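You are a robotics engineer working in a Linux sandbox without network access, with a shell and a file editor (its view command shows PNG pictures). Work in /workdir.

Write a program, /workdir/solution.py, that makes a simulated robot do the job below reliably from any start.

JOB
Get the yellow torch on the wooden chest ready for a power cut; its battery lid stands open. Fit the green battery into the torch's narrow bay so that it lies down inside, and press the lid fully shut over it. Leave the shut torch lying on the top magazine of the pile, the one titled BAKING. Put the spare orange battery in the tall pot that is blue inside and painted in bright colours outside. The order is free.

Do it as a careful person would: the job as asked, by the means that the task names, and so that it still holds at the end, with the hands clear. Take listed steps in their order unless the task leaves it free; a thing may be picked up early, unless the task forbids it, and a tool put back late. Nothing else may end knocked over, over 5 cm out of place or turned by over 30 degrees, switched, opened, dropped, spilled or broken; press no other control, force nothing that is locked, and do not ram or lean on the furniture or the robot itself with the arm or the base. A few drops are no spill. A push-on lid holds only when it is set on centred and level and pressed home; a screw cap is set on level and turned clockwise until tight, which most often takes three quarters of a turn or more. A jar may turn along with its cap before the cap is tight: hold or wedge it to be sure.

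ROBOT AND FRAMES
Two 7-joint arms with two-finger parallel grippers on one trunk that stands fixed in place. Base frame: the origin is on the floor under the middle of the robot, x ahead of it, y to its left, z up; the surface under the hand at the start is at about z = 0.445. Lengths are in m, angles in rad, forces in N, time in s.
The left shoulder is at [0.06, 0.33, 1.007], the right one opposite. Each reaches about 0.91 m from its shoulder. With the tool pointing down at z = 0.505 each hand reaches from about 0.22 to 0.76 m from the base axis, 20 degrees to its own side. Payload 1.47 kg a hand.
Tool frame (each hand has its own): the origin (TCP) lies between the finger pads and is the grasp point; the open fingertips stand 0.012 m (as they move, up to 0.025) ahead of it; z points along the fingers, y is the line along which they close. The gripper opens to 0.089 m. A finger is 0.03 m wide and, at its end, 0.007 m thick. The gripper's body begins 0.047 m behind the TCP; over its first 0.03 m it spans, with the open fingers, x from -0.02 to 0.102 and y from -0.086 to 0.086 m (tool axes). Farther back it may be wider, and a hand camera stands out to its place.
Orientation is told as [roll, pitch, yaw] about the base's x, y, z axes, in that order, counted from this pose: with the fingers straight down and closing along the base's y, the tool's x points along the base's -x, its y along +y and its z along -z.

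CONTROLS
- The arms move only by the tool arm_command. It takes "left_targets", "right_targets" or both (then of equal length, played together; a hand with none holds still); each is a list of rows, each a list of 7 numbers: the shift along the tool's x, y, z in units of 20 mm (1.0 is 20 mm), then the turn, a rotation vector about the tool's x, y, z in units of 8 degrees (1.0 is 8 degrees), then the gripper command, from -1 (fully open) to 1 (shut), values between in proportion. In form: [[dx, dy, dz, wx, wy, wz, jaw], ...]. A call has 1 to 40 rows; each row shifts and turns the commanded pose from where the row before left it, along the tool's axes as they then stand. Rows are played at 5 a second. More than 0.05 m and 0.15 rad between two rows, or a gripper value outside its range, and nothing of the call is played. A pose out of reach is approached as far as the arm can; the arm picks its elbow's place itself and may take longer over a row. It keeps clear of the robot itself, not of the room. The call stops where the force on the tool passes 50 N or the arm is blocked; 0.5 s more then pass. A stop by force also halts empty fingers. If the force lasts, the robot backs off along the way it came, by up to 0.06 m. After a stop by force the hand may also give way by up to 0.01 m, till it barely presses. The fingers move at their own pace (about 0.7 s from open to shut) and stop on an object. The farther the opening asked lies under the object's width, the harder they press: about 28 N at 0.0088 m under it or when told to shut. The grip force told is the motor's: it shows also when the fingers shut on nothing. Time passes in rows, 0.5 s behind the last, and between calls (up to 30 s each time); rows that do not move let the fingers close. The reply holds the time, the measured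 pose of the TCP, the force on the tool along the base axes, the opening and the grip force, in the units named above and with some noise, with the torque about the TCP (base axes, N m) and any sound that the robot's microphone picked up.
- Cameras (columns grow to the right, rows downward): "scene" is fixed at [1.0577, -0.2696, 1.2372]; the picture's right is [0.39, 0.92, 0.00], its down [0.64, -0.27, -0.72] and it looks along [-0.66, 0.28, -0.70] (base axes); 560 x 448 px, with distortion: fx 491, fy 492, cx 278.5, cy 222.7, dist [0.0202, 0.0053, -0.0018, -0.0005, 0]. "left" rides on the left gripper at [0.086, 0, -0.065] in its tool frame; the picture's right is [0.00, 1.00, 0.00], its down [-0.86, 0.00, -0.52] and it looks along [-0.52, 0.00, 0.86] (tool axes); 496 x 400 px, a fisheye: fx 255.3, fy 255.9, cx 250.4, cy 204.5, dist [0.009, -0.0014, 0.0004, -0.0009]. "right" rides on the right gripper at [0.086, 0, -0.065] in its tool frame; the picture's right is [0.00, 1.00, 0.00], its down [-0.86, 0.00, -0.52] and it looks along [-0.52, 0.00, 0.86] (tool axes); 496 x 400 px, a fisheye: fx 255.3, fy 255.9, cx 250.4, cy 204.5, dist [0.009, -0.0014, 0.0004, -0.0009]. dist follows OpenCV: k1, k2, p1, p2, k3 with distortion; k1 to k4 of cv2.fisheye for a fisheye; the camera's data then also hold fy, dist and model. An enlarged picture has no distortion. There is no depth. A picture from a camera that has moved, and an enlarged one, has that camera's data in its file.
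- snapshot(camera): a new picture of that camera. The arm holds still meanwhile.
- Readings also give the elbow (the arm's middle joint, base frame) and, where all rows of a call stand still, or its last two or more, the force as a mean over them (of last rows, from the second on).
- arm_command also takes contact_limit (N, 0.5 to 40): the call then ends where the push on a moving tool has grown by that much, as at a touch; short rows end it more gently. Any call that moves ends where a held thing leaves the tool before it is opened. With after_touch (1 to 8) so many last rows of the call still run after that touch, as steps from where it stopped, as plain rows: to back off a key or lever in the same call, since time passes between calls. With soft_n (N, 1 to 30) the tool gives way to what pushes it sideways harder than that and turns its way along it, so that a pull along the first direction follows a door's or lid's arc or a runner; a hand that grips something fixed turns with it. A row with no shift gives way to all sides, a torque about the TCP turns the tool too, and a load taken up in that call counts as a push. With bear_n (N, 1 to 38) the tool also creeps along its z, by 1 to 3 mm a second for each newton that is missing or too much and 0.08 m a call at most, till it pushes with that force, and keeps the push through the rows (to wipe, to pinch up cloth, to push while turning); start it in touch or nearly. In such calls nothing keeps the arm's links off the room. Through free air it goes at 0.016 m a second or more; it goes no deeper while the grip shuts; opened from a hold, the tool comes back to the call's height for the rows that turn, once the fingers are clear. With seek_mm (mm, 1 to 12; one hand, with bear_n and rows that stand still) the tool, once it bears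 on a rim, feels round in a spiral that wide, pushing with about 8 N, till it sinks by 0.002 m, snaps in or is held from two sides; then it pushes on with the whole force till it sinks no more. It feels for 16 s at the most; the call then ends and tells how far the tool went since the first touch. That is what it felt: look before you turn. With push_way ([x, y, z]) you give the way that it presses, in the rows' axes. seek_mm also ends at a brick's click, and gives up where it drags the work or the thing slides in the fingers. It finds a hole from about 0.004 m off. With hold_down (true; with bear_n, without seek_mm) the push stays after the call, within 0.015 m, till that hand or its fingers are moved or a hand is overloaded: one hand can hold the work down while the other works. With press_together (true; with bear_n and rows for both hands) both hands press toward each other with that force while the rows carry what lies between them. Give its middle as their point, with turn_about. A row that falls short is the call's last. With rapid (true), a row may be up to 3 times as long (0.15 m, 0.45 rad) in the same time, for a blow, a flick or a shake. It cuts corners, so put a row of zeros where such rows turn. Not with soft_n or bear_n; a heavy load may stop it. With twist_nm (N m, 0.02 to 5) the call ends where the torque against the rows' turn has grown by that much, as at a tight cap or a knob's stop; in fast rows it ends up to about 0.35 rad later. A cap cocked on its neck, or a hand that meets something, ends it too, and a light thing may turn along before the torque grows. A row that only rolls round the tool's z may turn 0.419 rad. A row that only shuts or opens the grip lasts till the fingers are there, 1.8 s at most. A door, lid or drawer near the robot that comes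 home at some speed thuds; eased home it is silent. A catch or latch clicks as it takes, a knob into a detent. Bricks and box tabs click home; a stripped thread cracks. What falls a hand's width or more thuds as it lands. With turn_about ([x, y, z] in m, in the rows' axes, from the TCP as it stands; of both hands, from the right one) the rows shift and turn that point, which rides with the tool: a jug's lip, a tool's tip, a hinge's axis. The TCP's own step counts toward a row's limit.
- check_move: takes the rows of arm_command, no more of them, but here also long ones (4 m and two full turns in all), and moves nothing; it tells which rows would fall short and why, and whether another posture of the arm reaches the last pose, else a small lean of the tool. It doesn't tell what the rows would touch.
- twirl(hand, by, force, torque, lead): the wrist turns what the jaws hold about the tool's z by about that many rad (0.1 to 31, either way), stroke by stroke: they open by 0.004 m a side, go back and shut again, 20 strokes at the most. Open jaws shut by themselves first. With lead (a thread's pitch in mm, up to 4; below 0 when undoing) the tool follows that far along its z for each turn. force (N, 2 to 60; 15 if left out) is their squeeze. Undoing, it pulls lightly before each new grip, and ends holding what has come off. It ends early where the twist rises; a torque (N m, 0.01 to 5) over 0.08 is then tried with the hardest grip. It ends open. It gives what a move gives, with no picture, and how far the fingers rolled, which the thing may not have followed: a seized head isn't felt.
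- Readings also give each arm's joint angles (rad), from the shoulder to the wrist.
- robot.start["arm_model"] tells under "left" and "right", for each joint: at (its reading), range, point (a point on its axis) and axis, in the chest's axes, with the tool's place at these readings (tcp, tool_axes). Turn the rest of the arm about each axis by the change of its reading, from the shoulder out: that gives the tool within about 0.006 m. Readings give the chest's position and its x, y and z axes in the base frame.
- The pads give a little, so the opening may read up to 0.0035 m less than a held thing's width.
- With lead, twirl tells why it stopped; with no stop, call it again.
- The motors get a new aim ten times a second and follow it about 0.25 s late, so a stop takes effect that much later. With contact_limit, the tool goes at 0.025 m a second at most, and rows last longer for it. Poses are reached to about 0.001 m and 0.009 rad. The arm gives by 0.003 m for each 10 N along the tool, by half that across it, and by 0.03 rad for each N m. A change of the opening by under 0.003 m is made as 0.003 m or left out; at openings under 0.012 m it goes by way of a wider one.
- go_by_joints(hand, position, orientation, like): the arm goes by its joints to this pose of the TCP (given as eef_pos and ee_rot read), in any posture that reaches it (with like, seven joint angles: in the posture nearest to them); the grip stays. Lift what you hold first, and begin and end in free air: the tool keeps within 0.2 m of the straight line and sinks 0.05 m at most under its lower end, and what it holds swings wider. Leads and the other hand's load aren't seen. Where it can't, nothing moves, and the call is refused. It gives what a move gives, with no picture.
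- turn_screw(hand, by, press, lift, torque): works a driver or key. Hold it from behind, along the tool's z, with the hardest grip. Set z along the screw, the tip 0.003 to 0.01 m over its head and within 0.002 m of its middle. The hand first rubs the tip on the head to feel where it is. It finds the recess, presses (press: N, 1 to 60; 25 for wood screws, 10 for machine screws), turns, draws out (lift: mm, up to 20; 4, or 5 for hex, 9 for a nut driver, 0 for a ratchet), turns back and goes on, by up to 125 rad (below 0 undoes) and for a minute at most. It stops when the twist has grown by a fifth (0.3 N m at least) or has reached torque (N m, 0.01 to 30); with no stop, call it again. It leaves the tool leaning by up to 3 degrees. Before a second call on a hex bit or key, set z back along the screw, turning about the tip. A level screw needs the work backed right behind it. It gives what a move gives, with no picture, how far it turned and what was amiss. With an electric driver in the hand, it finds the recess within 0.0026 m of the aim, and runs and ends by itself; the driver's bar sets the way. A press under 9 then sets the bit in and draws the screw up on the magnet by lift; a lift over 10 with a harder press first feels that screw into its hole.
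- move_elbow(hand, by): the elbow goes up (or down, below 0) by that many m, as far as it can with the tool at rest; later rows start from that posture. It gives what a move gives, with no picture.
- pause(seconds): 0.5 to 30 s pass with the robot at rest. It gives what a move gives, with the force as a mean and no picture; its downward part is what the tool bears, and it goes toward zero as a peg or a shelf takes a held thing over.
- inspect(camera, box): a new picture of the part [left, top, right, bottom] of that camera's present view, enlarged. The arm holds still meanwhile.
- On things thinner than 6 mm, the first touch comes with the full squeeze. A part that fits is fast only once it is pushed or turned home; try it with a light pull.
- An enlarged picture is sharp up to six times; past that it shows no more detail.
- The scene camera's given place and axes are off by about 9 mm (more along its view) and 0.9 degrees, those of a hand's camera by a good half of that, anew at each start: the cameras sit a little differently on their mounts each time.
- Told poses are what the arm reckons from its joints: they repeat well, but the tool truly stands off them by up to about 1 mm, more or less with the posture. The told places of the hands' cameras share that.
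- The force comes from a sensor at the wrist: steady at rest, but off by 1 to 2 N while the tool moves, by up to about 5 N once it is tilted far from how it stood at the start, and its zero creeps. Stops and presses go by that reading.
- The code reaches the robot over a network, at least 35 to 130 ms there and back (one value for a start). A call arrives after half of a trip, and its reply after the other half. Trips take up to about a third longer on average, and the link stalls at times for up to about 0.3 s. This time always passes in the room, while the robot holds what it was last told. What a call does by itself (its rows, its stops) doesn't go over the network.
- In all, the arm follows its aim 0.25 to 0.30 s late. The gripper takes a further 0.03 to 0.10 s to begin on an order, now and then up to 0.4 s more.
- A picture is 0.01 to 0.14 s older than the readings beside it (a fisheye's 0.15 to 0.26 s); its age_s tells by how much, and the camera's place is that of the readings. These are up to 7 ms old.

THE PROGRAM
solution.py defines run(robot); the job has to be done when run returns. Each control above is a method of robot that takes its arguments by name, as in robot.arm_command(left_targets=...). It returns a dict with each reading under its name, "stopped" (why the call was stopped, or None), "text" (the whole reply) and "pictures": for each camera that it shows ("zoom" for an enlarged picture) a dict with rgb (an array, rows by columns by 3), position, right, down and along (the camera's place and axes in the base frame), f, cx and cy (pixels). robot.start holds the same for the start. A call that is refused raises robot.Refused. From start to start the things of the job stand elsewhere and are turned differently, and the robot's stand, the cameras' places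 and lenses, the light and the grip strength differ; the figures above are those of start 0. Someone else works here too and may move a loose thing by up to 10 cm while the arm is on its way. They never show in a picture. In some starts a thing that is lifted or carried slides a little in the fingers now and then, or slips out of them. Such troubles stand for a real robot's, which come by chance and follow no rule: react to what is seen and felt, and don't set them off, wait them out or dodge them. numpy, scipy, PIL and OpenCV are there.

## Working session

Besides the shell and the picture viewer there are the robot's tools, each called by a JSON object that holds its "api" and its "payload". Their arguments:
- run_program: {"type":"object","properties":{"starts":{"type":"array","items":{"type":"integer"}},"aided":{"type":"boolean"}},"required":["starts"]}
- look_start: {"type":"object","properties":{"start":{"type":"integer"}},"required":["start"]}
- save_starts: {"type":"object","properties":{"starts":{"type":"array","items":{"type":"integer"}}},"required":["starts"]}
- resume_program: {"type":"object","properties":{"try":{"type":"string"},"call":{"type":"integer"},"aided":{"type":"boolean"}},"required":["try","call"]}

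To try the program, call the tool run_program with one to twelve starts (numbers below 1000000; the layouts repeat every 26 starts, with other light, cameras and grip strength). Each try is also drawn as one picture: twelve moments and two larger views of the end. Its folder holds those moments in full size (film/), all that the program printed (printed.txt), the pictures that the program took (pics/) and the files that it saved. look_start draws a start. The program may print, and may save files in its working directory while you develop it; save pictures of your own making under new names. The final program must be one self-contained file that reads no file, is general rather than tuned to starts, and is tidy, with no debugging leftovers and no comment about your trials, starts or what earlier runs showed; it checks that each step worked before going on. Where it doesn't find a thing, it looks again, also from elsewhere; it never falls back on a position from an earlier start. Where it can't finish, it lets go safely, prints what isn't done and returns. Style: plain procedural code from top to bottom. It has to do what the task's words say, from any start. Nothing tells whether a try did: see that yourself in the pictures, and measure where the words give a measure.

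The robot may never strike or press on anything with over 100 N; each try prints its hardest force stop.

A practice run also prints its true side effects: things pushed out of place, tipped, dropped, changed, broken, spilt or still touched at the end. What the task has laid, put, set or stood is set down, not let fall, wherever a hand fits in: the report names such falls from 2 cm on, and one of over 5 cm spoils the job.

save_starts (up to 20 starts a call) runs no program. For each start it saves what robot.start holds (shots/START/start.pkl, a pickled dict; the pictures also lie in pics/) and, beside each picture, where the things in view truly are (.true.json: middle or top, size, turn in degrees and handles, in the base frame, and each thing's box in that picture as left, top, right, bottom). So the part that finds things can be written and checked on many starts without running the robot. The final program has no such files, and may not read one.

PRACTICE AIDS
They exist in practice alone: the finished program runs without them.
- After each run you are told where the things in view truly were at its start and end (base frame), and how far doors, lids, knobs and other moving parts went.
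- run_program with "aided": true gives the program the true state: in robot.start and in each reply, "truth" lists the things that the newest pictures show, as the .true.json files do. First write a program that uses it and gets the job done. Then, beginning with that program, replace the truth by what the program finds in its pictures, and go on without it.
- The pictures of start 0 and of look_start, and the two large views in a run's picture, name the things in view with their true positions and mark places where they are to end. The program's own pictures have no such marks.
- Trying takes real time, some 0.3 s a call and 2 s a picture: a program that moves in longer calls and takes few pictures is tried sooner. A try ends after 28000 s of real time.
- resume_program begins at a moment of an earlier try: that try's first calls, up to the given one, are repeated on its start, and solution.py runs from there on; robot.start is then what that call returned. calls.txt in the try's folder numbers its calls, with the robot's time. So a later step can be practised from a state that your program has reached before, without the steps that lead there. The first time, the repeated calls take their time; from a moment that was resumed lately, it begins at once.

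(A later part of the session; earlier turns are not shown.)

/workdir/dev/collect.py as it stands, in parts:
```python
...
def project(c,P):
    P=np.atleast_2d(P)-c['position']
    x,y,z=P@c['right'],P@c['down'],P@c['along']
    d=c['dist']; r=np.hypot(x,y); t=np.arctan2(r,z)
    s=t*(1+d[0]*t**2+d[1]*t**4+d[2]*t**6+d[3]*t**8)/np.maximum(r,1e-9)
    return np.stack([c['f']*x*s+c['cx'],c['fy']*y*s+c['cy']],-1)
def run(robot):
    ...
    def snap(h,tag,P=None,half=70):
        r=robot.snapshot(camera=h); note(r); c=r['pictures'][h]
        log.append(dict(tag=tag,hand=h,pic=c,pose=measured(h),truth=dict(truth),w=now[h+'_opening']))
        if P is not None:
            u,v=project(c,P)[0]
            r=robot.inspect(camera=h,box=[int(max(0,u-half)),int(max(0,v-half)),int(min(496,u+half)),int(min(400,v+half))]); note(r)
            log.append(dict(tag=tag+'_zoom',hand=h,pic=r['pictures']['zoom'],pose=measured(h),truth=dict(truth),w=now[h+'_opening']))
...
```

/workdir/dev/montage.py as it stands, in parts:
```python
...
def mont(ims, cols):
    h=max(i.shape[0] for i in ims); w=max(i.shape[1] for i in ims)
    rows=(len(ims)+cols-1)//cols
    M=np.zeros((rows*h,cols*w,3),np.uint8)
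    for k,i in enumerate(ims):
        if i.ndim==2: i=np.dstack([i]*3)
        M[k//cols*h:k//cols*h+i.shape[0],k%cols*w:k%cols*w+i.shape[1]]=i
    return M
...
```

{"api": "run_program", "payload": {"starts": [0,2,6,8], "aided": true}}

```text
start 0: the program ran to its end; ended at 61 s after 44 calls; force stops 0; side effects: none; picture: runs/008_start0/film.png
truly, at the start (base frame, m): rechargeable battery middle [0.69, -0.061, 0.461], turned -134.0 degrees; battery bay of the torch top [0.489, 0.041, 0.45], turned -114.0 degrees; battery lid of the torch middle [0.534, 0.021, 0.532], turned to 100.0 degrees (shut 0.0, open 100.0); torch middle [0.471, 0.049, 0.473], turned -114.0 degrees; magazine middle [0.519, 0.294, 0.479], turned 91.0 degrees; rechargeable battery middle [0.596, -0.106, 0.461], turned 64.0 degrees; painted pot middle [0.458, -0.235, 0.52], turned 95.0 degrees; magazine middle [0.519, 0.289, 0.471], turned 98.0 degrees; magazine middle [0.519, 0.287, 0.464], turned 90.0 degrees; magazine middle [0.519, 0.294, 0.456], turned 96.0 degrees; torch switch middle [0.436, 0.065, 0.51], turned to -0.0 degrees (shut 0.0, open 50.0); magazine middle [0.519, 0.29, 0.449], turned 94.0 degrees; chest lid middle [0.54, 0.24, 0.428], turned to -0.0 degrees (shut 0.0, open 98.0)
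truly, at the end (base frame, m): rechargeable battery middle [0.69, -0.061, 0.461], turned -134.0 degrees; battery bay of the torch top [0.489, 0.041, 0.45], turned -114.0 degrees; battery lid of the torch middle [0.534, 0.021, 0.532], turned to 100.0 degrees (shut 0.0, open 100.0); torch middle [0.471, 0.049, 0.473], turned -114.0 degrees; magazine middle [0.519, 0.294, 0.479], turned 91.0 degrees; rechargeable battery middle [0.596, -0.106, 0.461], turned 64.0 degrees; painted pot middle [0.458, -0.235, 0.52], turned 95.0 degrees; torch switch middle [0.436, 0.065, 0.51], turned to -0.0 degrees (shut 0.0, open 50.0); tv remote power key middle [0.416, 0.55, 0.466], slid to -0.0 (shut 0.0, open 0.002); tv remote channel up key middle [0.452, 0.55, 0.466], slid to -0.0 (shut 0.0, open 0.002); tv remote mute key middle [0.486, 0.55, 0.466], slid to -0.0 (shut 0.0, open 0.002); tv remote middle [0.504, 0.55, 0.455], turned 90.0 degrees; disc player remote play key middle [0.436, 0.64, 0.466], slid to -0.0 (shut 0.0, open 0.002); disc player remote stop key middle [0.472, 0.64, 0.466], slid to -0.0 (shut 0.0, open 0.002); magazine middle [0.519, 0.289, 0.471], turned 98.0 degrees; disc player remote eject key middle [0.506, 0.64, 0.466], slid to -0.0 (shut 0.0, open 0.002)
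truly, parts that move: battery lid of the torch turns from 0 (shut) to 100 (open) degrees: 100 at the start, 100 to 100 on the way, 100 at the end; torch switch turns from 0 (shut) to 50 (open) degrees: -0 at the start, -0 to -0 on the way, -0 at the end; chest lid turns from 0 (shut) to 98 (open) degrees: -0 at the start, -0 to -0 on the way, -0 at the end; tv remote channel up key slides from 0 (shut) to 2 (open) mm: -0 at the start, -0 to -0 on the way, -0 at the end; tv remote mute key slides from 0 (shut) to 2 (open) mm: -0 at the start, -0 to -0 on the way, -0 at the end; tv remote power key slides from 0 (shut) to 2 (open) mm: -0 at the start, -0 to -0 on the way, -0 at the end; disc player remote play key slides from 0 (shut) to 2 (open) mm: -0 at the start, -0 to -0 on the way, -0 at the end; disc player remote stop key slides from 0 (shut) to 2 (open) mm: -0 at the start, -0 to -0 on the way, -0 at the end

start 2: the program ran to its end; ended at 54 s after 44 calls; force stops 0; side effects: none; picture: runs/008_start2/film.png
truly, at the start (base frame, m): rechargeable battery middle [0.616, -0.262, 0.461], turned 138.0 degrees; battery bay of the torch top [0.292, -0.071, 0.45], turned 132.0 degrees; battery lid of the torch middle [0.256, -0.104, 0.532], turned to 100.0 degrees (shut 0.0, open 100.0); torch middle [0.307, -0.058, 0.473], turned 132.0 degrees; magazine middle [0.435, 0.198, 0.479], turned 91.0 degrees; rechargeable battery middle [0.523, -0.157, 0.461], turned -97.0 degrees; painted pot middle [0.349, -0.289, 0.52], turned -77.0 degrees; torch switch middle [0.336, -0.032, 0.51], turned to -0.0 degrees (shut 0.0, open 50.0); magazine middle [0.435, 0.193, 0.471], turned 98.0 degrees; magazine middle [0.435, 0.191, 0.464],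 turned 90.0 degrees; magazine middle [0.435, 0.198, 0.456], turned 96.0 degrees; magazine middle [0.435, 0.194, 0.449], turned 94.0 degrees; chest lid middle [0.49, 0.19, 0.428], turned to -0.0 degrees (shut 0.0, open 98.0)
truly, at the end (base frame, m): rechargeable battery middle [0.616, -0.262, 0.461], turned 138.0 degrees; battery bay of the torch top [0.292, -0.071, 0.45], turned 132.0 degrees; battery lid of the torch middle [0.256, -0.104, 0.532], turned to 100.0 degrees (shut 0.0, open 100.0); torch middle [0.307, -0.058, 0.473], turned 132.0 degrees; magazine middle [0.435, 0.198, 0.479], turned 91.0 degrees; rechargeable battery middle [0.523, -0.157, 0.461], turned -97.0 degrees; painted pot middle [0.349, -0.289, 0.52], turned -77.0 degrees; torch switch middle [0.336, -0.032, 0.51], turned to -0.0 degrees (shut 0.0, open 50.0); tv remote mute key middle [0.402, 0.454, 0.466], slid to -0.0 (shut 0.0, open 0.002); tv remote channel up key middle [0.368, 0.454, 0.466], slid to -0.0 (shut 0.0, open 0.002); tv remote power key middle [0.332, 0.454, 0.466], slid to -0.0 (shut 0.0, open 0.002); disc player remote stop key middle [0.388, 0.544, 0.466], slid to -0.0 (shut 0.0, open 0.002); disc player remote eject key middle [0.422, 0.544, 0.466], slid to -0.0 (shut 0.0, open 0.002); tv remote middle [0.42, 0.454, 0.455], turned 90.0 degrees; disc player remote play key middle [0.352, 0.544, 0.466], slid to -0.0 (shut 0.0, open 0.002); disc player remote middle [0.44, 0.544, 0.455], turned 90.0 degrees
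truly, parts that move: battery lid of the torch turns from 0 (shut) to 100 (open) degrees: 100 at the start, 100 to 100 on the way, 100 at the end; torch switch turns from 0 (shut) to 50 (open) degrees: -0 at the start, -0 to -0 on the way, -0 at the end; chest lid turns from 0 (shut) to 98 (open) degrees: -0 at the start, -0 to -0 on the way, -0 at the end; tv remote mute key slides from 0 (shut) to 2 (open) mm: -0 at the start, -0 to -0 on the way, -0 at the end; tv remote channel up key slides from 0 (shut) to 2 (open) mm: -0 at the start, -0 to -0 on the way, -0 at the end; tv remote power key slides from 0 (shut) to 2 (open) mm: -0 at the start, -0 to -0 on the way, -0 at the end; disc player remote stop key slides from 0 (shut) to 2 (open) mm: -0 at the start, -0 to -0 on the way, -0 at the end; disc player remote eject key slides from 0 (shut) to 2 (open) mm: -0 at the start, -0 to -0 on the way, -0 at the end

start 6: the program ran to its end; ended at 60 s after 44 calls; force stops 0; side effects: none; picture: runs/008_start6/film.png
truly, at the start (base frame, m): rechargeable battery middle [0.541, -0.237, 0.461], turned 82.0 degrees; battery bay of the torch top [0.386, 0.003, 0.45], turned -121.0 degrees; battery lid of the torch middle [0.428, -0.022, 0.532], turned to 100.0 degrees (shut 0.0, open 100.0); torch middle [0.369, 0.013, 0.473], turned -121.0 degrees; magazine middle [0.477, 0.244, 0.479], turned 91.0 degrees; rechargeable battery middle [0.512, -0.103, 0.461], turned 23.0 degrees; painted pot middle [0.335, -0.163, 0.52], turned 121.0 degrees; magazine middle [0.477, 0.239, 0.471], turned 98.0 degrees; magazine middle [0.477, 0.237, 0.464], turned 90.0 degrees
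truly, at the end (base frame, m): rechargeable battery middle [0.541, -0.237, 0.461], turned 82.0 degrees; battery bay of the torch top [0.386, 0.003, 0.45], turned -121.0 degrees; battery lid of the torch middle [0.428, -0.022, 0.532], turned to 100.0 degrees (shut 0.0, open 100.0); torch middle [0.369, 0.013, 0.473], turned -121.0 degrees; magazine middle [0.477, 0.244, 0.479], turned 91.0 degrees; rechargeable battery middle [0.512, -0.103, 0.461], turned 23.0 degrees; painted pot middle [0.335, -0.163, 0.52], turned 121.0 degrees; torch switch middle [0.335, 0.033, 0.51], turned to -0.0 degrees (shut 0.0, open 50.0); tv remote channel up key middle [0.41, 0.5, 0.466], slid to -0.0 (shut 0.0, open 0.002); tv remote power key middle [0.374, 0.5, 0.466], slid to -0.0 (shut 0.0, open 0.002); tv remote mute key middle [0.444, 0.5, 0.466], slid to -0.0 (shut 0.0, open 0.002); tv remote middle [0.462, 0.5, 0.455], turned 90.0 degrees; magazine middle [0.477, 0.239, 0.471], turned 98.0 degrees; chest lid middle [0.49, 0.19, 0.428], turned to -0.0 degrees (shut 0.0, open 98.0)
truly, parts that move: battery lid of the torch turns from 0 (shut) to 100 (open) degrees: 100 at the start, 100 to 100 on the way, 100 at the end; torch switch turns from 0 (shut) to 50 (open) degrees: -0 at the start, -0 to -0 on the way, -0 at the end; chest lid turns from 0 (shut) to 98 (open) degrees: -0 at the start, -0 to -0 on the way, -0 at the end; tv remote mute key slides from 0 (shut) to 2 (open) mm: -0 at the start, -0 to -0 on the way, -0 at the end; tv remote channel up key slides from 0 (shut) to 2 (open) mm: -0 at the start, -0 to -0 on the way, -0 at the end; tv remote power key slides from 0 (shut) to 2 (open) mm: -0 at the start, -0 to -0 on the way, -0 at the end; disc player remote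 eject key slides from 0 (shut) to 2 (open) mm: -0 at the start, -0 to -0 on the way, -0 at the end; disc player remote play key slides from 0 (shut) to 2 (open) mm: -0 at the start, -0 to -0 on the way, -0 at the end

start 8: the program ran to its end; ended at 58 s after 44 calls; force stops 0; side effects: none; picture: runs/008_start8/film.png
truly, at the start (base frame, m): rechargeable battery middle [0.52, -0.205, 0.461], turned -17.0 degrees; battery bay of the torch top [0.708, -0.126, 0.45], turned -169.0 degrees; battery lid of the torch middle [0.717, -0.173, 0.532], turned to 100.0 degrees (shut 0.0, open 100.0); torch middle [0.704, -0.106, 0.473], turned -169.0 degrees; magazine middle [0.485, 0.265, 0.479], turned 91.0 degrees; rechargeable battery middle [0.642, -0.002, 0.461], turned -108.0 degrees; painted pot middle [0.385, -0.021, 0.52], turned 30.0 degrees; magazine middle [0.485, 0.26, 0.471], turned 98.0 degrees; magazine middle [0.485, 0.258, 0.464], turned 90.0 degrees; magazine middle [0.485, 0.265, 0.456], turned 96.0 degrees; magazine middle [0.485, 0.261, 0.449], turned 94.0 degrees; chest lid middle [0.54, 0.14, 0.428], turned to -0.0 degrees (shut 0.0, open 98.0); torch switch middle [0.696, -0.068, 0.51], turned to -0.0 degrees (shut 0.0, open 50.0)
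truly, at the end (base frame, m): rechargeable battery middle [0.52, -0.205, 0.461], turned -17.0 degrees; battery bay of the torch top [0.708, -0.126, 0.45], turned -169.0 degrees; battery lid of the torch middle [0.717, -0.173, 0.532], turned to 100.0 degrees (shut 0.0, open 100.0); torch middle [0.704, -0.106, 0.473], turned -169.0 degrees; magazine middle [0.485, 0.265, 0.479], turned 91.0 degrees; rechargeable battery middle [0.642, -0.002, 0.461], turned -108.0 degrees; painted pot middle [0.385, -0.021, 0.52], turned 30.0 degrees; chest lid middle [0.54, 0.14, 0.428], turned to -0.0 degrees (shut 0.0, open 98.0); torch switch middle [0.696, -0.068, 0.51], turned to -0.0 degrees (shut 0.0, open 50.0); magazine middle [0.485, 0.26, 0.471], turned 98.0 degrees; magazine middle [0.485, 0.258, 0.464], turned 90.0 degrees; magazine middle [0.485, 0.265, 0.456], turned 96.0 degrees; tv remote channel up key middle [0.418, 0.521, 0.466], slid to -0.0 (shut 0.0, open 0.002); tv remote power key middle [0.382, 0.521, 0.466], slid to -0.0 (shut 0.0, open 0.002); magazine middle [0.485, 0.261, 0.449], turned 94.0 degrees; tv remote mute key middle [0.452, 0.521, 0.466], slid to -0.0 (shut 0.0, open 0.002)
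truly, parts that move: battery lid of the torch turns from 0 (shut) to 100 (open) degrees: 100 at the start, 100 to 100 on the way, 100 at the end; chest lid turns from 0 (shut) to 98 (open) degrees: -0 at the start, -0 to -0 on the way, -0 at the end; torch switch turns from 0 (shut) to 50 (open) degrees: -0 at the start, -0 to -0 on the way, -0 at the end; tv remote mute key slides from 0 (shut) to 2 (open) mm: -0 at the start, -0 to -0 on the way, -0 at the end; tv remote channel up key slides from 0 (shut) to 2 (open) mm: -0 at the start, -0 to -0 on the way, -0 at the end; tv remote power key slides from 0 (shut) to 2 (open) mm: -0 at the start, -0 to -0 on the way, -0 at the end; disc player remote stop key slides from 0 (shut) to 2 (open) mm: -0 at the start, -0 to -0 on the way, -0 at the end; disc player remote eject key slides from 0 (shut) to 2 (open) mm: -0 at the start, -0 to -0 on the way, -0 at the end
```

```bash
cd /workdir; cat > dev/p0_head.py <<'E'
"""Fit the green battery into the torch, shut it, lay it on the magazines, put the spare in the pot."""
import cv2
import numpy as np
from scipy.optimize import least_squares
from scipy.spatial.transform import Rotation

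# Heights and the part of the chest's top that is searched (base frame, m).
TABLE = 0.445
AREA = (0.20, 0.86, -0.44, 0.56)
E
cat > dev/p1_cam.py <<'E'


# ---------------------------------------------------------------- cameras

def camera_axes(cam):
    return np.stack([cam['right'], cam['down'], cam['along']], axis=1)


def remounted(cam, mount):
    """The camera shifted and turned, in its own axes, by the six numbers of mount."""
    old = camera_axes(cam)
    new = old @ Rotation.from_rotvec(mount[3:]).as_matrix()
    return dict(cam, position=cam['position'] + old @ mount[:3],
                right=new[:, 0], down=new[:, 1], along=new[:, 2])


def project(cam, points):
    """Columns and rows of base-frame points in a picture."""
    local = (np.asarray(points, np.float32) - np.float32(cam['position'])) @ np.float32(camera_axes(cam))
    x, y, z = local[..., 0], local[..., 1], local[..., 2]
    k = np.float32(cam.get('dist', np.zeros(5)))
    if cam.get('model') == 'fisheye':
        radius = np.maximum(np.hypot(x, y), 1e-9)
        angle = np.arctan2(radius, z)
        s = angle * angle
        scale = angle * (1 + s * (k[0] + s * (k[1] + s * (k[2] + s * k[3])))) / radius
        u, v = x * scale, y * scale
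    else:
        z = np.maximum(z, 1e-3)
        x, y = np.clip(x / z, -2, 2), np.clip(y / z, -2, 2)
        s = x * x + y * y
        scale = 1 + s * (k[0] + s * (k[1] + s * k[4]))
        u = x * scale + 2 * k[2] * x * y + k[3] * (s + 2 * x * x)
        v = y * scale + 2 * k[3] * x * y + k[2] * (s + 2 * y * y)
    return np.float32(cam['f'] * u + cam['cx']), np.float32(cam.get('fy', cam['f']) * v + cam['cy'])


def sample(image, cam, points):
    """Values of an image at a two-dimensional array of base-frame points."""
    columns, rows = project(cam, points)
    return cv2.remap(image, columns, rows, cv2.INTER_LINEAR, borderMode=cv2.BORDER_CONSTANT)


def on_level(cam, rays, height):
    """Where rays, given in the camera's axes, meet a level plane."""
    rays = rays @ camera_axes(cam).T
    return cam['position'] + rays * ((height - cam['position'][2]) / rays[:, 2:])


def level_grid(height, step):
    x, y = np.meshgrid(np.arange(AREA[0], AREA[1], step), np.arange(AREA[2], AREA[3], step), indexing='ij')
    return np.dstack([x, y, np.full_like(x, height)])


def unobstructed(cam):
    """1 where a picture shows the room rather than the fingers or the fisheye's dark corners."""
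    rows, columns = np.indices(cam['rgb'].shape[:2])
    if cam.get('model') != 'fisheye':
        return np.ones(rows.shape, np.float32)
    u, v = (columns - cam['cx']) / cam['f'], (rows - cam['cy']) / cam['f']
    return np.float32((np.hypot(u, v) < 1.02) & ((v < 0.1) | ((v < 0.55) & (np.abs(u) < 0.25))))


def grain_map(cam, grid):
    """The wood grain seen from straight above, and where there is bare wood."""
    hue, colour, light = cv2.split(cv2.cvtColor(cam['rgb'], cv2.COLOR_RGB2HSV))
    wood = ((hue > 4) & (hue < 20) & (colour > 70)) | (light < 60)
    grey = sample(np.log(np.float32(cam['rgb'][..., 1]) + 30), cam, grid)
    grain = cv2.GaussianBlur(grey, (0, 0), 1.0) - cv2.GaussianBlur(grey, (0, 0), 5.0)
    seen = sample(unobstructed(cam), cam, grid)
    return np.clip(grain, -0.12, 0.12), sample(np.float32(wood), cam, grid) * seen


def match_grain(first, second, reach, half=22):
    """Cells of one grain map with their shifts in another and the sharpness of each match."""
    matches = []
    edge = half + reach
    wood = cv2.blur(np.minimum(first[1], second[1]), (2 * half + 9,) * 2)
    for i in range(edge, wood.shape[0] - edge, half):
        for j in range(edge, wood.shape[1] - edge, half):
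            if wood[i, j] < 0.97:
                continue
            fit = cv2.matchTemplate(second[0][i - edge:i + edge + 1, j - edge:j + edge + 1],
                                    first[0][i - half:i + half + 1, j - half:j + half + 1], cv2.TM_CCOEFF_NORMED)
            a, b = np.unravel_index(fit.argmax(), fit.shape)
            if fit[a, b] < 0.75 or min(a, b) == 0 or max(a, b) == 2 * reach:
                continue
            peak = fit[a - 1:a + 2, b - 1:b + 2]
            slope = np.array([peak[2, 1] - peak[0, 1], peak[1, 2] - peak[1, 0]]) / 2
            cross = (peak[0, 2] + peak[2, 0] - peak[0, 0] - peak[2, 2]) / 4
            bend = np.array([[2 * peak[1, 1] - peak[0, 1] - peak[2, 1], cross],
                             [cross, 2 * peak[1, 1] - peak[1, 0] - peak[1, 2]]])
            if np.linalg.eigvalsh(bend)[0] > 0.002:
                shift = np.array([a, b]) - reach + np.linalg.solve(bend, slope)
                matches.append(((i, j), shift, np.linalg.cholesky(bend / np.trace(bend))))
    return matches


def find_mount(cams):
    """How a hand's camera sits off its told place: the offset that makes all views of the wood agree."""
    step = 0.001
    grid = level_grid(TABLE, step)
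    mount = np.zeros(6)
    for reach in (24, 5):
        views = [remounted(cam, mount) for cam in cams]
        maps = [grain_map(view, grid) for view in views]
        pairs = []
        for a in range(len(cams)):
            for b in range(a):
                matches = match_grain(maps[a], maps[b], reach)
                if matches:
                    here = np.array([grid[cell] for cell, _, _ in matches])
                    there = here + step * np.array([[*shift, 0] for _, shift, _ in matches])
                    pairs.append((a, (here - views[a]['position']) @ camera_axes(views[a]),
                                  b, (there - views[b]['position']) @ camera_axes(views[b]),
                                  np.array([weight for _, _, weight in matches])))

        def misfit(trial):
            moved = [remounted(cam, trial) for cam in cams]
            errors = [trial / np.repeat([0.006, 0.012], 3)]
            for a, rays_a, b, rays_b, weights in pairs:
                apart = on_level(moved[a], rays_a, TABLE) - on_level(moved[b], rays_b, TABLE)
                errors.append(np.einsum('ni,nij->nj', apart[:, :2], weights).ravel() / 0.0005)
            return np.concatenate(errors)

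        for loss in ('soft_l1', 'cauchy'):
            result = least_squares(misfit, mount, loss=loss, x_scale=0.003)
            mount = result.x
    agreeing = int((np.abs(result.fun[6:]).reshape(-1, 2).max(axis=1, initial=0) < 2).sum())
    return mount, agreeing
E
cat > dev/t_cal.py <<'E'
import sys,pickle,time,glob
exec(open('dev/p0_head.py').read()+open('dev/p1_cam.py').read())
sys.path.insert(0,'dev'); from montage import mont
for d in sys.argv[1:]:
    log=pickle.load(open(d+'/log.pkl','rb')); M={}
    for h in ('right','left'):
        cams=[l['pic'] for l in log if l['tag']=='survey' and l['hand']==h]
        t=time.time(); m,n=find_mount(cams); M[h]=m
        print(d,h,np.round(m[:3]*1e3,1),np.round(np.degrees(m[3:]),2),n,round(time.time()-t,1))
        if h=='right':
            m2,n=find_mount([l['pic'] for l in log if l['tag'] in('bat0_high','bat1_high','torch_high','pot_high','torch') and l['hand']==h])
            print('      other views',np.round(m2[:3]*1e3,1),np.round(np.degrees(m2[3:]),2),n)
    pickle.dump(M,open(d+'/mount.pkl','wb'))
g=level_grid(TABLE,0.002)
cv2.imwrite('dev/m1.png',mont([sample(l['pic']['rgb'],remounted(l['pic'],M[l['hand']]),g)[:,:,::-1] for l in log if l['tag']=='survey'],4))
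E
grep -h -E "BAD|MOVED|no way" runs/008_*/printed.txt | cut -c1-300; python3 dev/t_cal.py runs/008_start{0,2,6,8}
```

```text
runs/008_start0 right [ 1.9  0.  -1.3] [-0.18 -0.25  0.4 ] 481 1.0
      other views [ 1.3  0.9 -2.8] [-0.1  -0.15  0.2 ] 575
runs/008_start0 left [ 0.3 -4.8 12.6] [-0.12  0.52 -0.49] 330 0.7
runs/008_start2 right [ 5.4 -1.1 13.2] [-0.72 -1.07  0.63] 464 1.0
      other views [1.8 3.6 9.1] [-0.16 -0.71 -0.45] 190
runs/008_start2 left [ 4.9  1.  -2.5] [ 0.26  0.08 -0.79] 605 0.8
runs/008_start6 right [-3.  -1.  11.7] [-0.15  0.11 -0.78] 681 0.9
      other views [-0.4 -1.6  8.6] [-0.13 -0.29  0.18] 315
runs/008_start6 left [ 2.3  1.2 -3.2] [-0.31  0.03  0.31] 477 0.7
runs/008_start8 right [ 5.4  0.4 14. ] [-0.01 -0.16 -0.05] 812 1.0
      other views [ 5.9  0.5 10.2] [-0.04  0.03 -0.16] 714
runs/008_start8 left [ 5.9  2.8 12.7] [ 0.03 -0.16  0.05] 398 0.8
```

View /workdir/dev/m1.png

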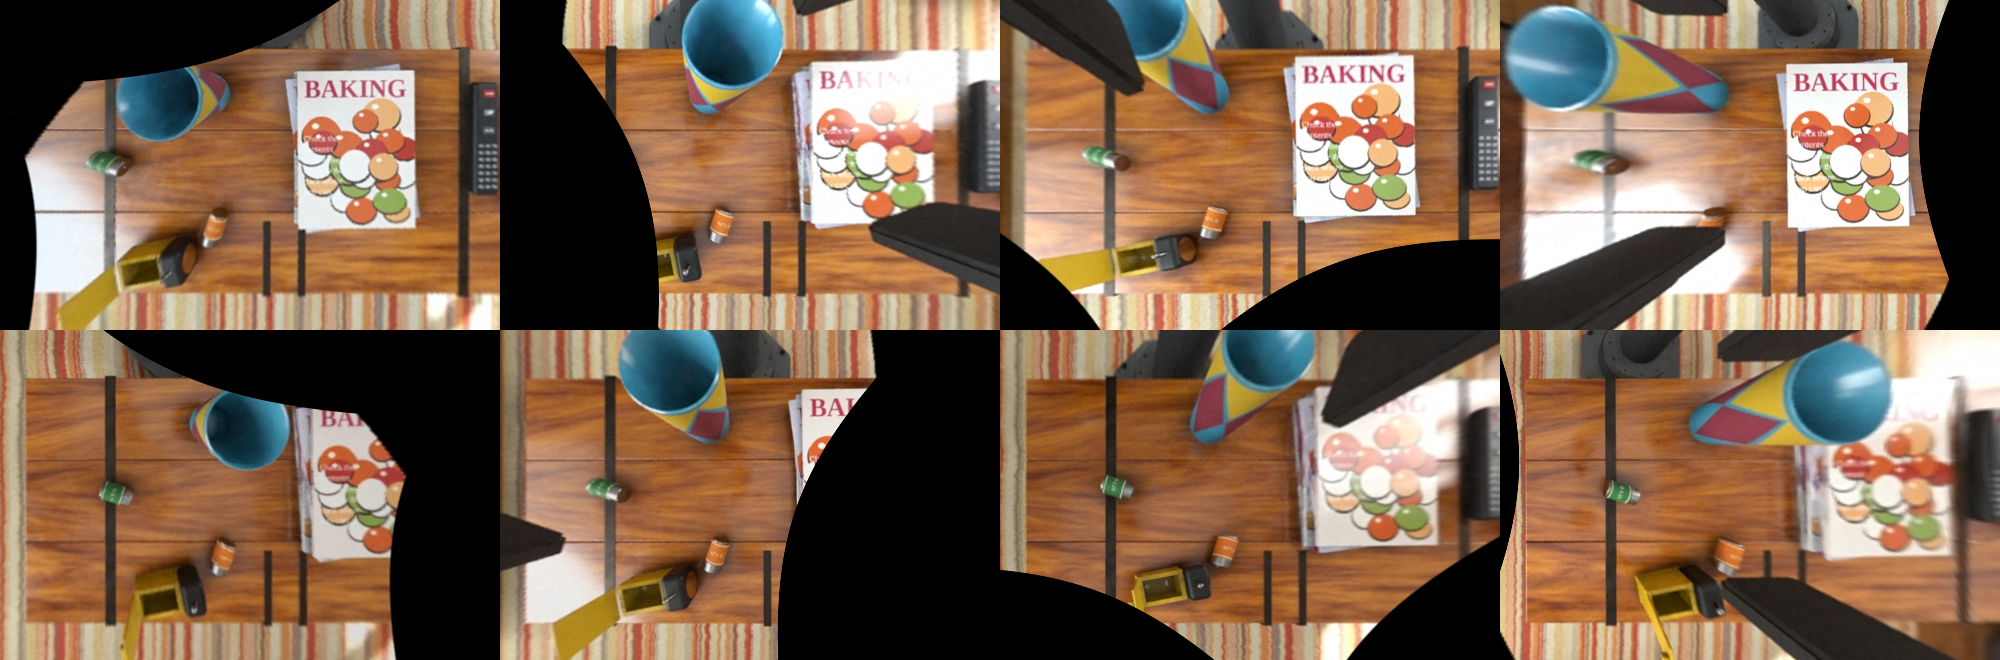

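```bash
cd /workdir; sed -i "s/        r=robot.snapshot(camera=h); note(r); c=r\['pictures'\]\[h\]/        now.update(robot.pause(seconds=0.6)); r=robot.snapshot(camera=h); note(r); c=r['pictures'][h]/" dev/collect.py; cp dev/collect.py solution.py; grep -n "pause" solution.py
```

```text
56:        now.update(robot.pause(seconds=0.6)); r=robot.snapshot(camera=h); note(r); c=r['pictures'][h]
```

{"api": "run_program", "payload": {"starts": [8,3,11], "aided": true}}

```text
start 8: the program ran to its end; ended at 77 s after 60 calls; force stops 0; side effects: none; picture: runs/009_start8/film.png
truly, at the start (base frame, m): rechargeable battery middle [0.52, -0.205, 0.461], turned -17.0 degrees; battery bay of the torch top [0.708, -0.126, 0.45], turned -169.0 degrees; battery lid of the torch middle [0.717, -0.173, 0.532], turned to 100.0 degrees (shut 0.0, open 100.0); torch middle [0.704, -0.106, 0.473], turned -169.0 degrees; magazine middle [0.485, 0.265, 0.479], turned 91.0 degrees; rechargeable battery middle [0.642, -0.002, 0.461], turned -108.0 degrees; painted pot middle [0.385, -0.021, 0.52], turned 30.0 degrees; magazine middle [0.485, 0.26, 0.471], turned 98.0 degrees; magazine middle [0.485, 0.258, 0.464], turned 90.0 degrees; magazine middle [0.485, 0.265, 0.456], turned 96.0 degrees; magazine middle [0.485, 0.261, 0.449], turned 94.0 degrees; chest lid middle [0.54, 0.14, 0.428], turned to -0.0 degrees (shut 0.0, open 98.0); torch switch middle [0.696, -0.068, 0.51], turned to -0.0 degrees (shut 0.0, open 50.0)
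truly, at the end (base frame, m): rechargeable battery middle [0.52, -0.205, 0.461], turned -17.0 degrees; battery bay of the torch top [0.708, -0.126, 0.45], turned -169.0 degrees; battery lid of the torch middle [0.717, -0.173, 0.532], turned to 100.0 degrees (shut 0.0, open 100.0); torch middle [0.704, -0.106, 0.473], turned -169.0 degrees; magazine middle [0.485, 0.265, 0.479], turned 91.0 degrees; rechargeable battery middle [0.642, -0.002, 0.461], turned -108.0 degrees; painted pot middle [0.385, -0.021, 0.52], turned 30.0 degrees; chest lid middle [0.54, 0.14, 0.428], turned to -0.0 degrees (shut 0.0, open 98.0); torch switch middle [0.696, -0.068, 0.51], turned to -0.0 degrees (shut 0.0, open 50.0); magazine middle [0.485, 0.26, 0.471], turned 98.0 degrees; magazine middle [0.485, 0.258, 0.464], turned 90.0 degrees; magazine middle [0.485, 0.265, 0.456], turned 96.0 degrees; tv remote channel up key middle [0.418, 0.521, 0.466], slid to -0.0 (shut 0.0, open 0.002); tv remote power key middle [0.382, 0.521, 0.466], slid to -0.0 (shut 0.0, open 0.002); magazine middle [0.485, 0.261, 0.449], turned 94.0 degrees; tv remote mute key middle [0.452, 0.521, 0.466], slid to -0.0 (shut 0.0, open 0.002)
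truly, parts that move: battery lid of the torch turns from 0 (shut) to 100 (open) degrees: 100 at the start, 100 to 100 on the way, 100 at the end; chest lid turns from 0 (shut) to 98 (open) degrees: -0 at the start, -0 to -0 on the way, -0 at the end; torch switch turns from 0 (shut) to 50 (open) degrees: -0 at the start, -0 to -0 on the way, -0 at the end; tv remote mute key slides from 0 (shut) to 2 (open) mm: -0 at the start, -0 to -0 on the way, -0 at the end; tv remote channel up key slides from 0 (shut) to 2 (open) mm: -0 at the start, -0 to -0 on the way, -0 at the end; tv remote power key slides from 0 (shut) to 2 (open) mm: -0 at the start, -0 to -0 on the way, -0 at the end; disc player remote stop key slides from 0 (shut) to 2 (open) mm: -0 at the start, -0 to -0 on the way, -0 at the end; disc player remote eject key slides from 0 (shut) to 2 (open) mm: -0 at the start, -0 to -0 on the way, -0 at the end

start 3: the program ran to its end; ended at 72 s after 60 calls; force stops 0; side effects: none; picture: runs/009_start3/film.png
truly, at the start (base frame, m): rechargeable battery middle [0.551, -0.036, 0.461], turned 98.0 degrees; battery bay of the torch top [0.48, 0.115, 0.45], turned 80.0 degrees; battery lid of the torch middle [0.432, 0.123, 0.532], turned to 100.0 degrees (shut 0.0, open 100.0); torch middle [0.5, 0.111, 0.473], turned 80.0 degrees; magazine middle [0.535, 0.364, 0.479], turned 91.0 degrees; rechargeable battery middle [0.584, -0.165, 0.461], turned -167.0 degrees; painted pot middle [0.457, -0.181, 0.52], turned 4.0 degrees; torch switch middle [0.538, 0.105, 0.51], turned to -0.0 degrees (shut 0.0, open 50.0); magazine middle [0.535, 0.359, 0.471], turned 98.0 degrees; magazine middle [0.535, 0.357, 0.464], turned 90.0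 degrees; magazine middle [0.535, 0.364, 0.456], turned 96.0 degrees; magazine middle [0.535, 0.36, 0.449], turned 94.0 degrees; chest lid middle [0.59, 0.24, 0.428], turned to -0.0 degrees (shut 0.0, open 98.0)
truly, at the end (base frame, m): rechargeable battery middle [0.551, -0.036, 0.461], turned 98.0 degrees; battery bay of the torch top [0.48, 0.115, 0.45], turned 80.0 degrees; battery lid of the torch middle [0.432, 0.123, 0.532], turned to 100.0 degrees (shut 0.0, open 100.0); torch middle [0.5, 0.111, 0.473], turned 80.0 degrees; magazine middle [0.535, 0.364, 0.479], turned 91.0 degrees; rechargeable battery middle [0.584, -0.165, 0.461], turned -167.0 degrees; painted pot middle [0.457, -0.181, 0.52], turned 4.0 degrees; torch switch middle [0.538, 0.105, 0.51], turned to -0.0 degrees (shut 0.0, open 50.0); magazine middle [0.535, 0.359, 0.471], turned 98.0 degrees; tv remote power key middle [0.432, 0.62, 0.466], slid to -0.0 (shut 0.0, open 0.002); tv remote channel up key middle [0.468, 0.62, 0.466], slid to -0.0 (shut 0.0, open 0.002); magazine middle [0.535, 0.357, 0.464], turned 90.0 degrees; magazine middle [0.535, 0.364, 0.456], turned 96.0 degrees; tv remote mute key middle [0.502, 0.62, 0.466], slid to -0.0 (shut 0.0, open 0.002); magazine middle [0.535, 0.36, 0.449], turned 94.0 degrees; tv remote middle [0.52, 0.62, 0.455], turned 90.0 degrees
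truly, parts that move: battery lid of the torch turns from 0 (shut) to 100 (open) degrees: 100 at the start, 100 to 100 on the way, 100 at the end; torch switch turns from 0 (shut) to 50 (open) degrees: -0 at the start, -0 to -0 on the way, -0 at the end; chest lid turns from 0 (shut) to 98 (open) degrees: -0 at the start, -0 to -0 on the way, -0 at the end; tv remote power key slides from 0 (shut) to 2 (open) mm: -0 at the start, -0 to -0 on the way, -0 at the end; tv remote channel up key slides from 0 (shut) to 2 (open) mm: -0 at the start, -0 to -0 on the way, -0 at the end; tv remote mute key slides from 0 (shut) to 2 (open) mm: -0 at the start, -0 to -0 on the way, -0 at the end

start 11: the program ran to its end; ended at 74 s after 60 calls; force stops 0; side effects: none; picture: runs/009_start11/film.png
truly, at the start (base frame, m): rechargeable battery middle [0.653, -0.135, 0.461], turned 149.0 degrees; battery bay of the torch top [0.464, -0.161, 0.45], turned -18.0 degrees; battery lid of the torch middle [0.478, -0.115, 0.532], turned to 100.0 degrees (shut 0.0, open 100.0); torch middle [0.457, -0.18, 0.473], turned -18.0 degrees; magazine middle [0.369, 0.194, 0.479], turned 91.0 degrees; rechargeable battery middle [0.639, -0.279, 0.461], turned 101.0 degrees; painted pot middle [0.293, -0.127, 0.52], turned 114.0 degrees; torch switch middle [0.446, -0.217, 0.51], turned to -0.0 degrees (shut 0.0, open 50.0)
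truly, at the end (base frame, m): rechargeable battery middle [0.653, -0.135, 0.461], turned 149.0 degrees; battery bay of the torch top [0.464, -0.161, 0.45], turned -18.0 degrees; battery lid of the torch middle [0.478, -0.115, 0.532], turned to 100.0 degrees (shut 0.0, open 100.0); torch middle [0.457, -0.18, 0.473], turned -18.0 degrees; magazine middle [0.369, 0.194, 0.479], turned 91.0 degrees; rechargeable battery middle [0.639, -0.279, 0.461], turned 101.0 degrees; painted pot middle [0.293, -0.127, 0.52], turned 114.0 degrees; torch switch middle [0.446, -0.217, 0.51], turned to -0.0 degrees (shut 0.0, open 50.0); magazine middle [0.369, 0.189, 0.471], turned 98.0 degrees; magazine middle [0.369, 0.187, 0.464], turned 90.0 degrees; tv remote mute key middle [0.336, 0.45, 0.466], slid to -0.0 (shut 0.0, open 0.002); magazine middle [0.369, 0.194, 0.456], turned 96.0 degrees; magazine middle [0.369, 0.19, 0.449], turned 94.0 degrees; disc player remote eject key middle [0.356, 0.54, 0.466], slid to -0.0 (shut 0.0, open 0.002); tv remote channel up key middle [0.302, 0.45, 0.466], slid to -0.0 (shut 0.0, open 0.002); tv remote middle [0.354, 0.45, 0.455], turned 90.0 degrees
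truly, parts that move: battery lid of the torch turns from 0 (shut) to 100 (open) degrees: 100 at the start, 100 to 100 on the way, 100 at the end; torch switch turns from 0 (shut) to 50 (open) degrees: -0 at the start, -0 to -0 on the way, -0 at the end; chest lid turns from 0 (shut) to 98 (open) degrees: -0 at the start, -0 to -0 on the way, -0 at the end; tv remote mute key slides from 0 (shut) to 2 (open) mm: -0 at the start, -0 to -0 on the way, -0 at the end; tv remote channel up key slides from 0 (shut) to 2 (open) mm: -0 at the start, -0 to -0 on the way, -0 at the end; tv remote power key slides from 0 (shut) to 2 (open) mm: -0 at the start, -0 to -0 on the way, -0 at the end; disc player remote eject key slides from 0 (shut) to 2 (open) mm: -0 at the start, -0 to -0 on the way, -0 at the end; disc player remote stop key slides from 0 (shut) to 2 (open) mm: -0 at the start, -0 to -0 on the way, -0 at the end
```

```bash
cd /workdir; grep -h -E "BAD|MOVED|no way" runs/009_*/printed.txt | cut -c1-300; python3 dev/t_cal.py runs/009_start{8,3,11}
```

```text
runs/009_start8 right [ 5.2  0.2 11.9] [-0.06 -0.02 -0.18] 901 1.1
      other views [ 5.9  0.2 11.5] [-0.07 -0.16  0.05] 672
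runs/009_start8 left [6.2 2.3 9.8] [-0.07 -0.22  0.1 ] 396 0.6
runs/009_start3 right [0.6 0.6 1.6] [ 0.09  0.02 -0.19] 392 0.6
      other views [ 0.1  0.3 -0.1] [ 0.01  0.07 -0.42] 471
runs/009_start3 left [ 3.7  5.4 -7.5] [ 0.38  0.05 -0.36] 503 0.7
runs/009_start11 right [-6.5 -3.6  7. ] [ 0.3   0.02 -0.03] 626 0.7
      other views [-6.2 -3.3  6. ] [ 0.37 -0.04  0.06] 559
runs/009_start11 left [ 6.9 -2.5  1.1] [-0.08 -0.1   0.44] 631 0.7
```

```bash
cd /workdir; cat > dev/t_cal2.py <<'E'
import sys,pickle,time,glob
exec(open('dev/p0_head.py').read()+open('dev/p1_cam.py').read())
for d in sys.argv[1:]:
    log=pickle.load(open(d+'/log.pkl','rb')); M=pickle.load(open(d+'/mount.pkl','rb'))
    cams=[l['pic'] for l in log if l['hand']=='right' and 'zoom' not in l['tag'] and l['tag']!='pot']
    m,n=find_mount(cams); M['all']=m; pickle.dump(M,open(d+'/mount.pkl','wb'))
    grid=level_grid(TABLE,0.001); views=[remounted(c,m) for c in cams]; maps=[grain_map(v,grid) for v in views]; pairs=[]
    for a in range(len(cams)):
        for b in range(a):
            ms=match_grain(maps[a],maps[b],4)
            if ms:
                here=np.array([grid[c] for c,_,_ in ms]); there=here+0.001*np.array([[*s,0] for _,s,_ in ms])
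                pairs.append((a,(here-views[a]['position'])@camera_axes(views[a]),b,(there-views[b]['position'])@camera_axes(views[b]),np.array([w for _,_,w in ms])))
    def warp(r,k):
        t=np.arctan2(np.hypot(r[:,0],r[:,1]),r[:,2]); uv=r[:,:2]/np.hypot(r[:,0],r[:,1])[:,None]*t[:,None]
        uv=(uv*(1+k[0]+k[3]*t[:,None]**2)+k[1:3]); t=np.hypot(*uv.T)
        return np.c_[uv/t[:,None]*np.sin(t)[:,None],np.cos(t)]
    def mis(x,mode):
        k=x[6:10]*(mode&1); pv=x[10:].reshape(-1,6)*(mode>>1)
        mv=[remounted(remounted(c,x[:6]),p) for c,p in zip(cams,pv)]
        e=[x[10:]/0.0007,x[6:10]/0.05]
        for a,ra,b,rb,w in pairs:
            e.append(np.einsum('ni,nij->nj',(on_level(mv[a],warp(ra,k),TABLE)-on_level(mv[b],warp(rb,k),TABLE))[:,:2],w).ravel()/0.0003)
        return np.concatenate(e)
    for mode in (0,1,2,3):
        r=least_squares(mis,np.r_[m,np.zeros(4+6*len(cams))],args=(mode,),loss='cauchy',x_scale=0.003,max_nfev=15)
        print(d,mode,np.round(r.x[:3]*1e3,1),np.round(np.degrees(r.x[3:6]),2),np.round(r.x[6:10],4),'mad',round(np.median(np.abs(r.fun))*0.3,3),'pv',np.round(r.x[10:].reshape(-1,6).std(0)*1e3,2))
E
python3 dev/t_cal2.py runs/009_start{8,3,11}
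cat > dev/t_ov.py <<'E'
import sys,pickle
exec(open('dev/p0_head.py').read()+open('dev/p1_cam.py').read())
sys.path.insert(0,'dev'); from montage import mont
ims=[]
for d in sys.argv[1:]:
    log=pickle.load(open(d+'/log.pkl','rb')); M=pickle.load(open(d+'/mount.pkl','rb'))
    l=[l for l in log if l['tag']=='torch_zoom'][0]; c=remounted(l['pic'],M['all']); t=l['truth']['torch']
    a=np.radians(t['yaw']+90); u=np.array([np.cos(a),np.sin(a),0]); v=np.array([-u[1],u[0],0])
    U,V=np.meshgrid(np.arange(-0.08,0.08,0.0002),np.arange(-0.05,0.05,0.0002),indexing='ij')
    P=np.r_[t['centre'][:2],0.486]+U[...,None]*u+V[...,None]*v
    im=sample(c['rgb'],c,P)[:,:,::-1].copy()
    for k in range(0,800,50): cv2.line(im,(0,k),(60,k),(255,255,0),1); cv2.putText(im,str(k//5-80),(62,k+4),0,0.4,(255,255,255),1)
    for k in range(0,500,50): cv2.line(im,(k,0),(k,30),(255,255,0),1)
    ims.append(im)
    g=cv2.cvtColor(im,cv2.COLOR_BGR2GRAY).astype(float)
    def pk(p,o):
        dd=np.gradient(cv2.GaussianBlur(p[None],(0,0),1.5)[0]); i=[k for k in range(1,len(dd)-1) if abs(dd[k])>2.0 and abs(dd[k])>=max(abs(dd[k-1]),abs(dd[k+1]))]
        return [(round(k*0.2-o,1),round(dd[k])) for k in i]
    print('u',pk(g[:,290:320].mean(1),80)); print('v',pk(g[450:600,100:].mean(0),30))
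cv2.imwrite('dev/m1.png',mont(ims,3))
E
python3 dev/t_ov.py runs/009_start{8,3,11}
```

```text
runs/009_start8 0 [ 5.6 -0.2 11.9] [-0.09 -0.1  -0.05] [ 0. -0.  0. -0.] mad 0.135 pv [0. 0. 0. 0. 0. 0.]
runs/009_start8 1 [ 5.5 -0.1 11.7] [-0.19 -0.09 -0.05] [-0.0007 -0.0002 -0.0019  0.0004] mad 0.133 pv [0. 0. 0. 0. 0. 0.]
runs/009_start8 2 [-42.9 -31.4 192.4] [-0.1  -0.48  0.59] [0. 0. 0. 0.] mad 0.037 pv [60.47 43.17 41.92  0.57  0.47  0.41]
runs/009_start8 3 [-32.8 -24.6 157.1] [-0.19 -0.47  0.55] [-0.0032 -0.     -0.001   0.0014] mad 0.044 pv [49.12 35.02 33.67  0.6   0.49  0.43]
runs/009_start3 0 [-0.6  0.  -0.3] [-0.05  0.15 -0.36] [0. 0. 0. 0.] mad 0.157 pv [0. 0. 0. 0. 0. 0.]
runs/009_start3 1 [-0.5 -0.2  0.2] [ 0.09  0.19 -0.36] [ 0.0008 -0.0009  0.0029  0.0011] mad 0.152 pv [0. 0. 0. 0. 0. 0.]
runs/009_start3 2 [-3.7 -1.2 16.7] [ 0.09  0.54 -1.1 ] [ 0.  0. -0. -0.] mad 0.095 pv [5.59 2.89 3.3  1.05 0.73 0.81]
runs/009_start3 3 [ -5.8 -11.5  69.1] [ 0.03  1.24 -2.19] [-0.0063 -0.0003  0.0014  0.0033] mad 0.08 pv [24.95 11.59 13.47  1.    1.11  0.63]
runs/009_start11 0 [-6.1 -3.4  5.9] [ 0.34 -0.05  0.1 ] [-0. -0.  0. -0.] mad 0.119 pv [0. 0. 0. 0. 0. 0.]
runs/009_start11 1 [-6.2 -3.4  5.6] [ 0.32 -0.02  0.09] [-0.0011 -0.0004  0.      0.0007] mad 0.119 pv [0. 0. 0. 0. 0. 0.]
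runs/009_start11 2 [-16.4  -6.6  52. ] [ 0.3   0.03 -0.  ] [-0. -0. -0.  0.] mad 0.06 pv [13.23 10.37  9.12  1.09  1.45  0.8 ]
runs/009_start11 3 [-18.1  -7.5  55.8] [ 0.24  0.16 -0.24] [-0.0027 -0.0001  0.      0.0019] mad 0.057 pv [14.75 11.21  9.99  1.    1.33  0.68]
u [(-79.2, 26), (-66.0, -4), (-64.0, 4), (-60.6, -5), (-57.8, 3), (-25.0, 3), (-22.0, -4), (-19.4, 12), (-13.0, 5), (-12.0, -25), (54.4, 6), (61.4, 3), (62.4, -13)]
v [(-27.6, 8), (-20.0, -9), (-16.2, -8), (-0.2, 3), (1.8, -4), (17.4, 6), (20.0, 13), (27.6, -16)]
u [(-66.8, -3), (-65.6, -3), (-63.4, 5), (-59.4, -7), (-18.4, 11), (-10.8, -13), (52.4, 3), (55.2, 6), (56.6, -3), (63.4, -4), (65.8, 5)]
v [(-28.0, 16), (-20.0, -7), (-17.2, -7), (-1.4, 3), (0.8, -3), (16.4, 6), (19.2, 9), (27.2, -15)]
u [(-66.0, 5), (-61.6, -7), (-20.6, 9), (-13.4, -19), (52.8, 6), (53.8, -3), (60.8, -15), (63.4, 13)]
v [(-27.6, 20), (-20.0, -13), (-17.6, -8), (-1.8, 4), (0.4, -4), (16.0, 6), (17.2, 3), (19.8, 10), (27.6, -19)]
```

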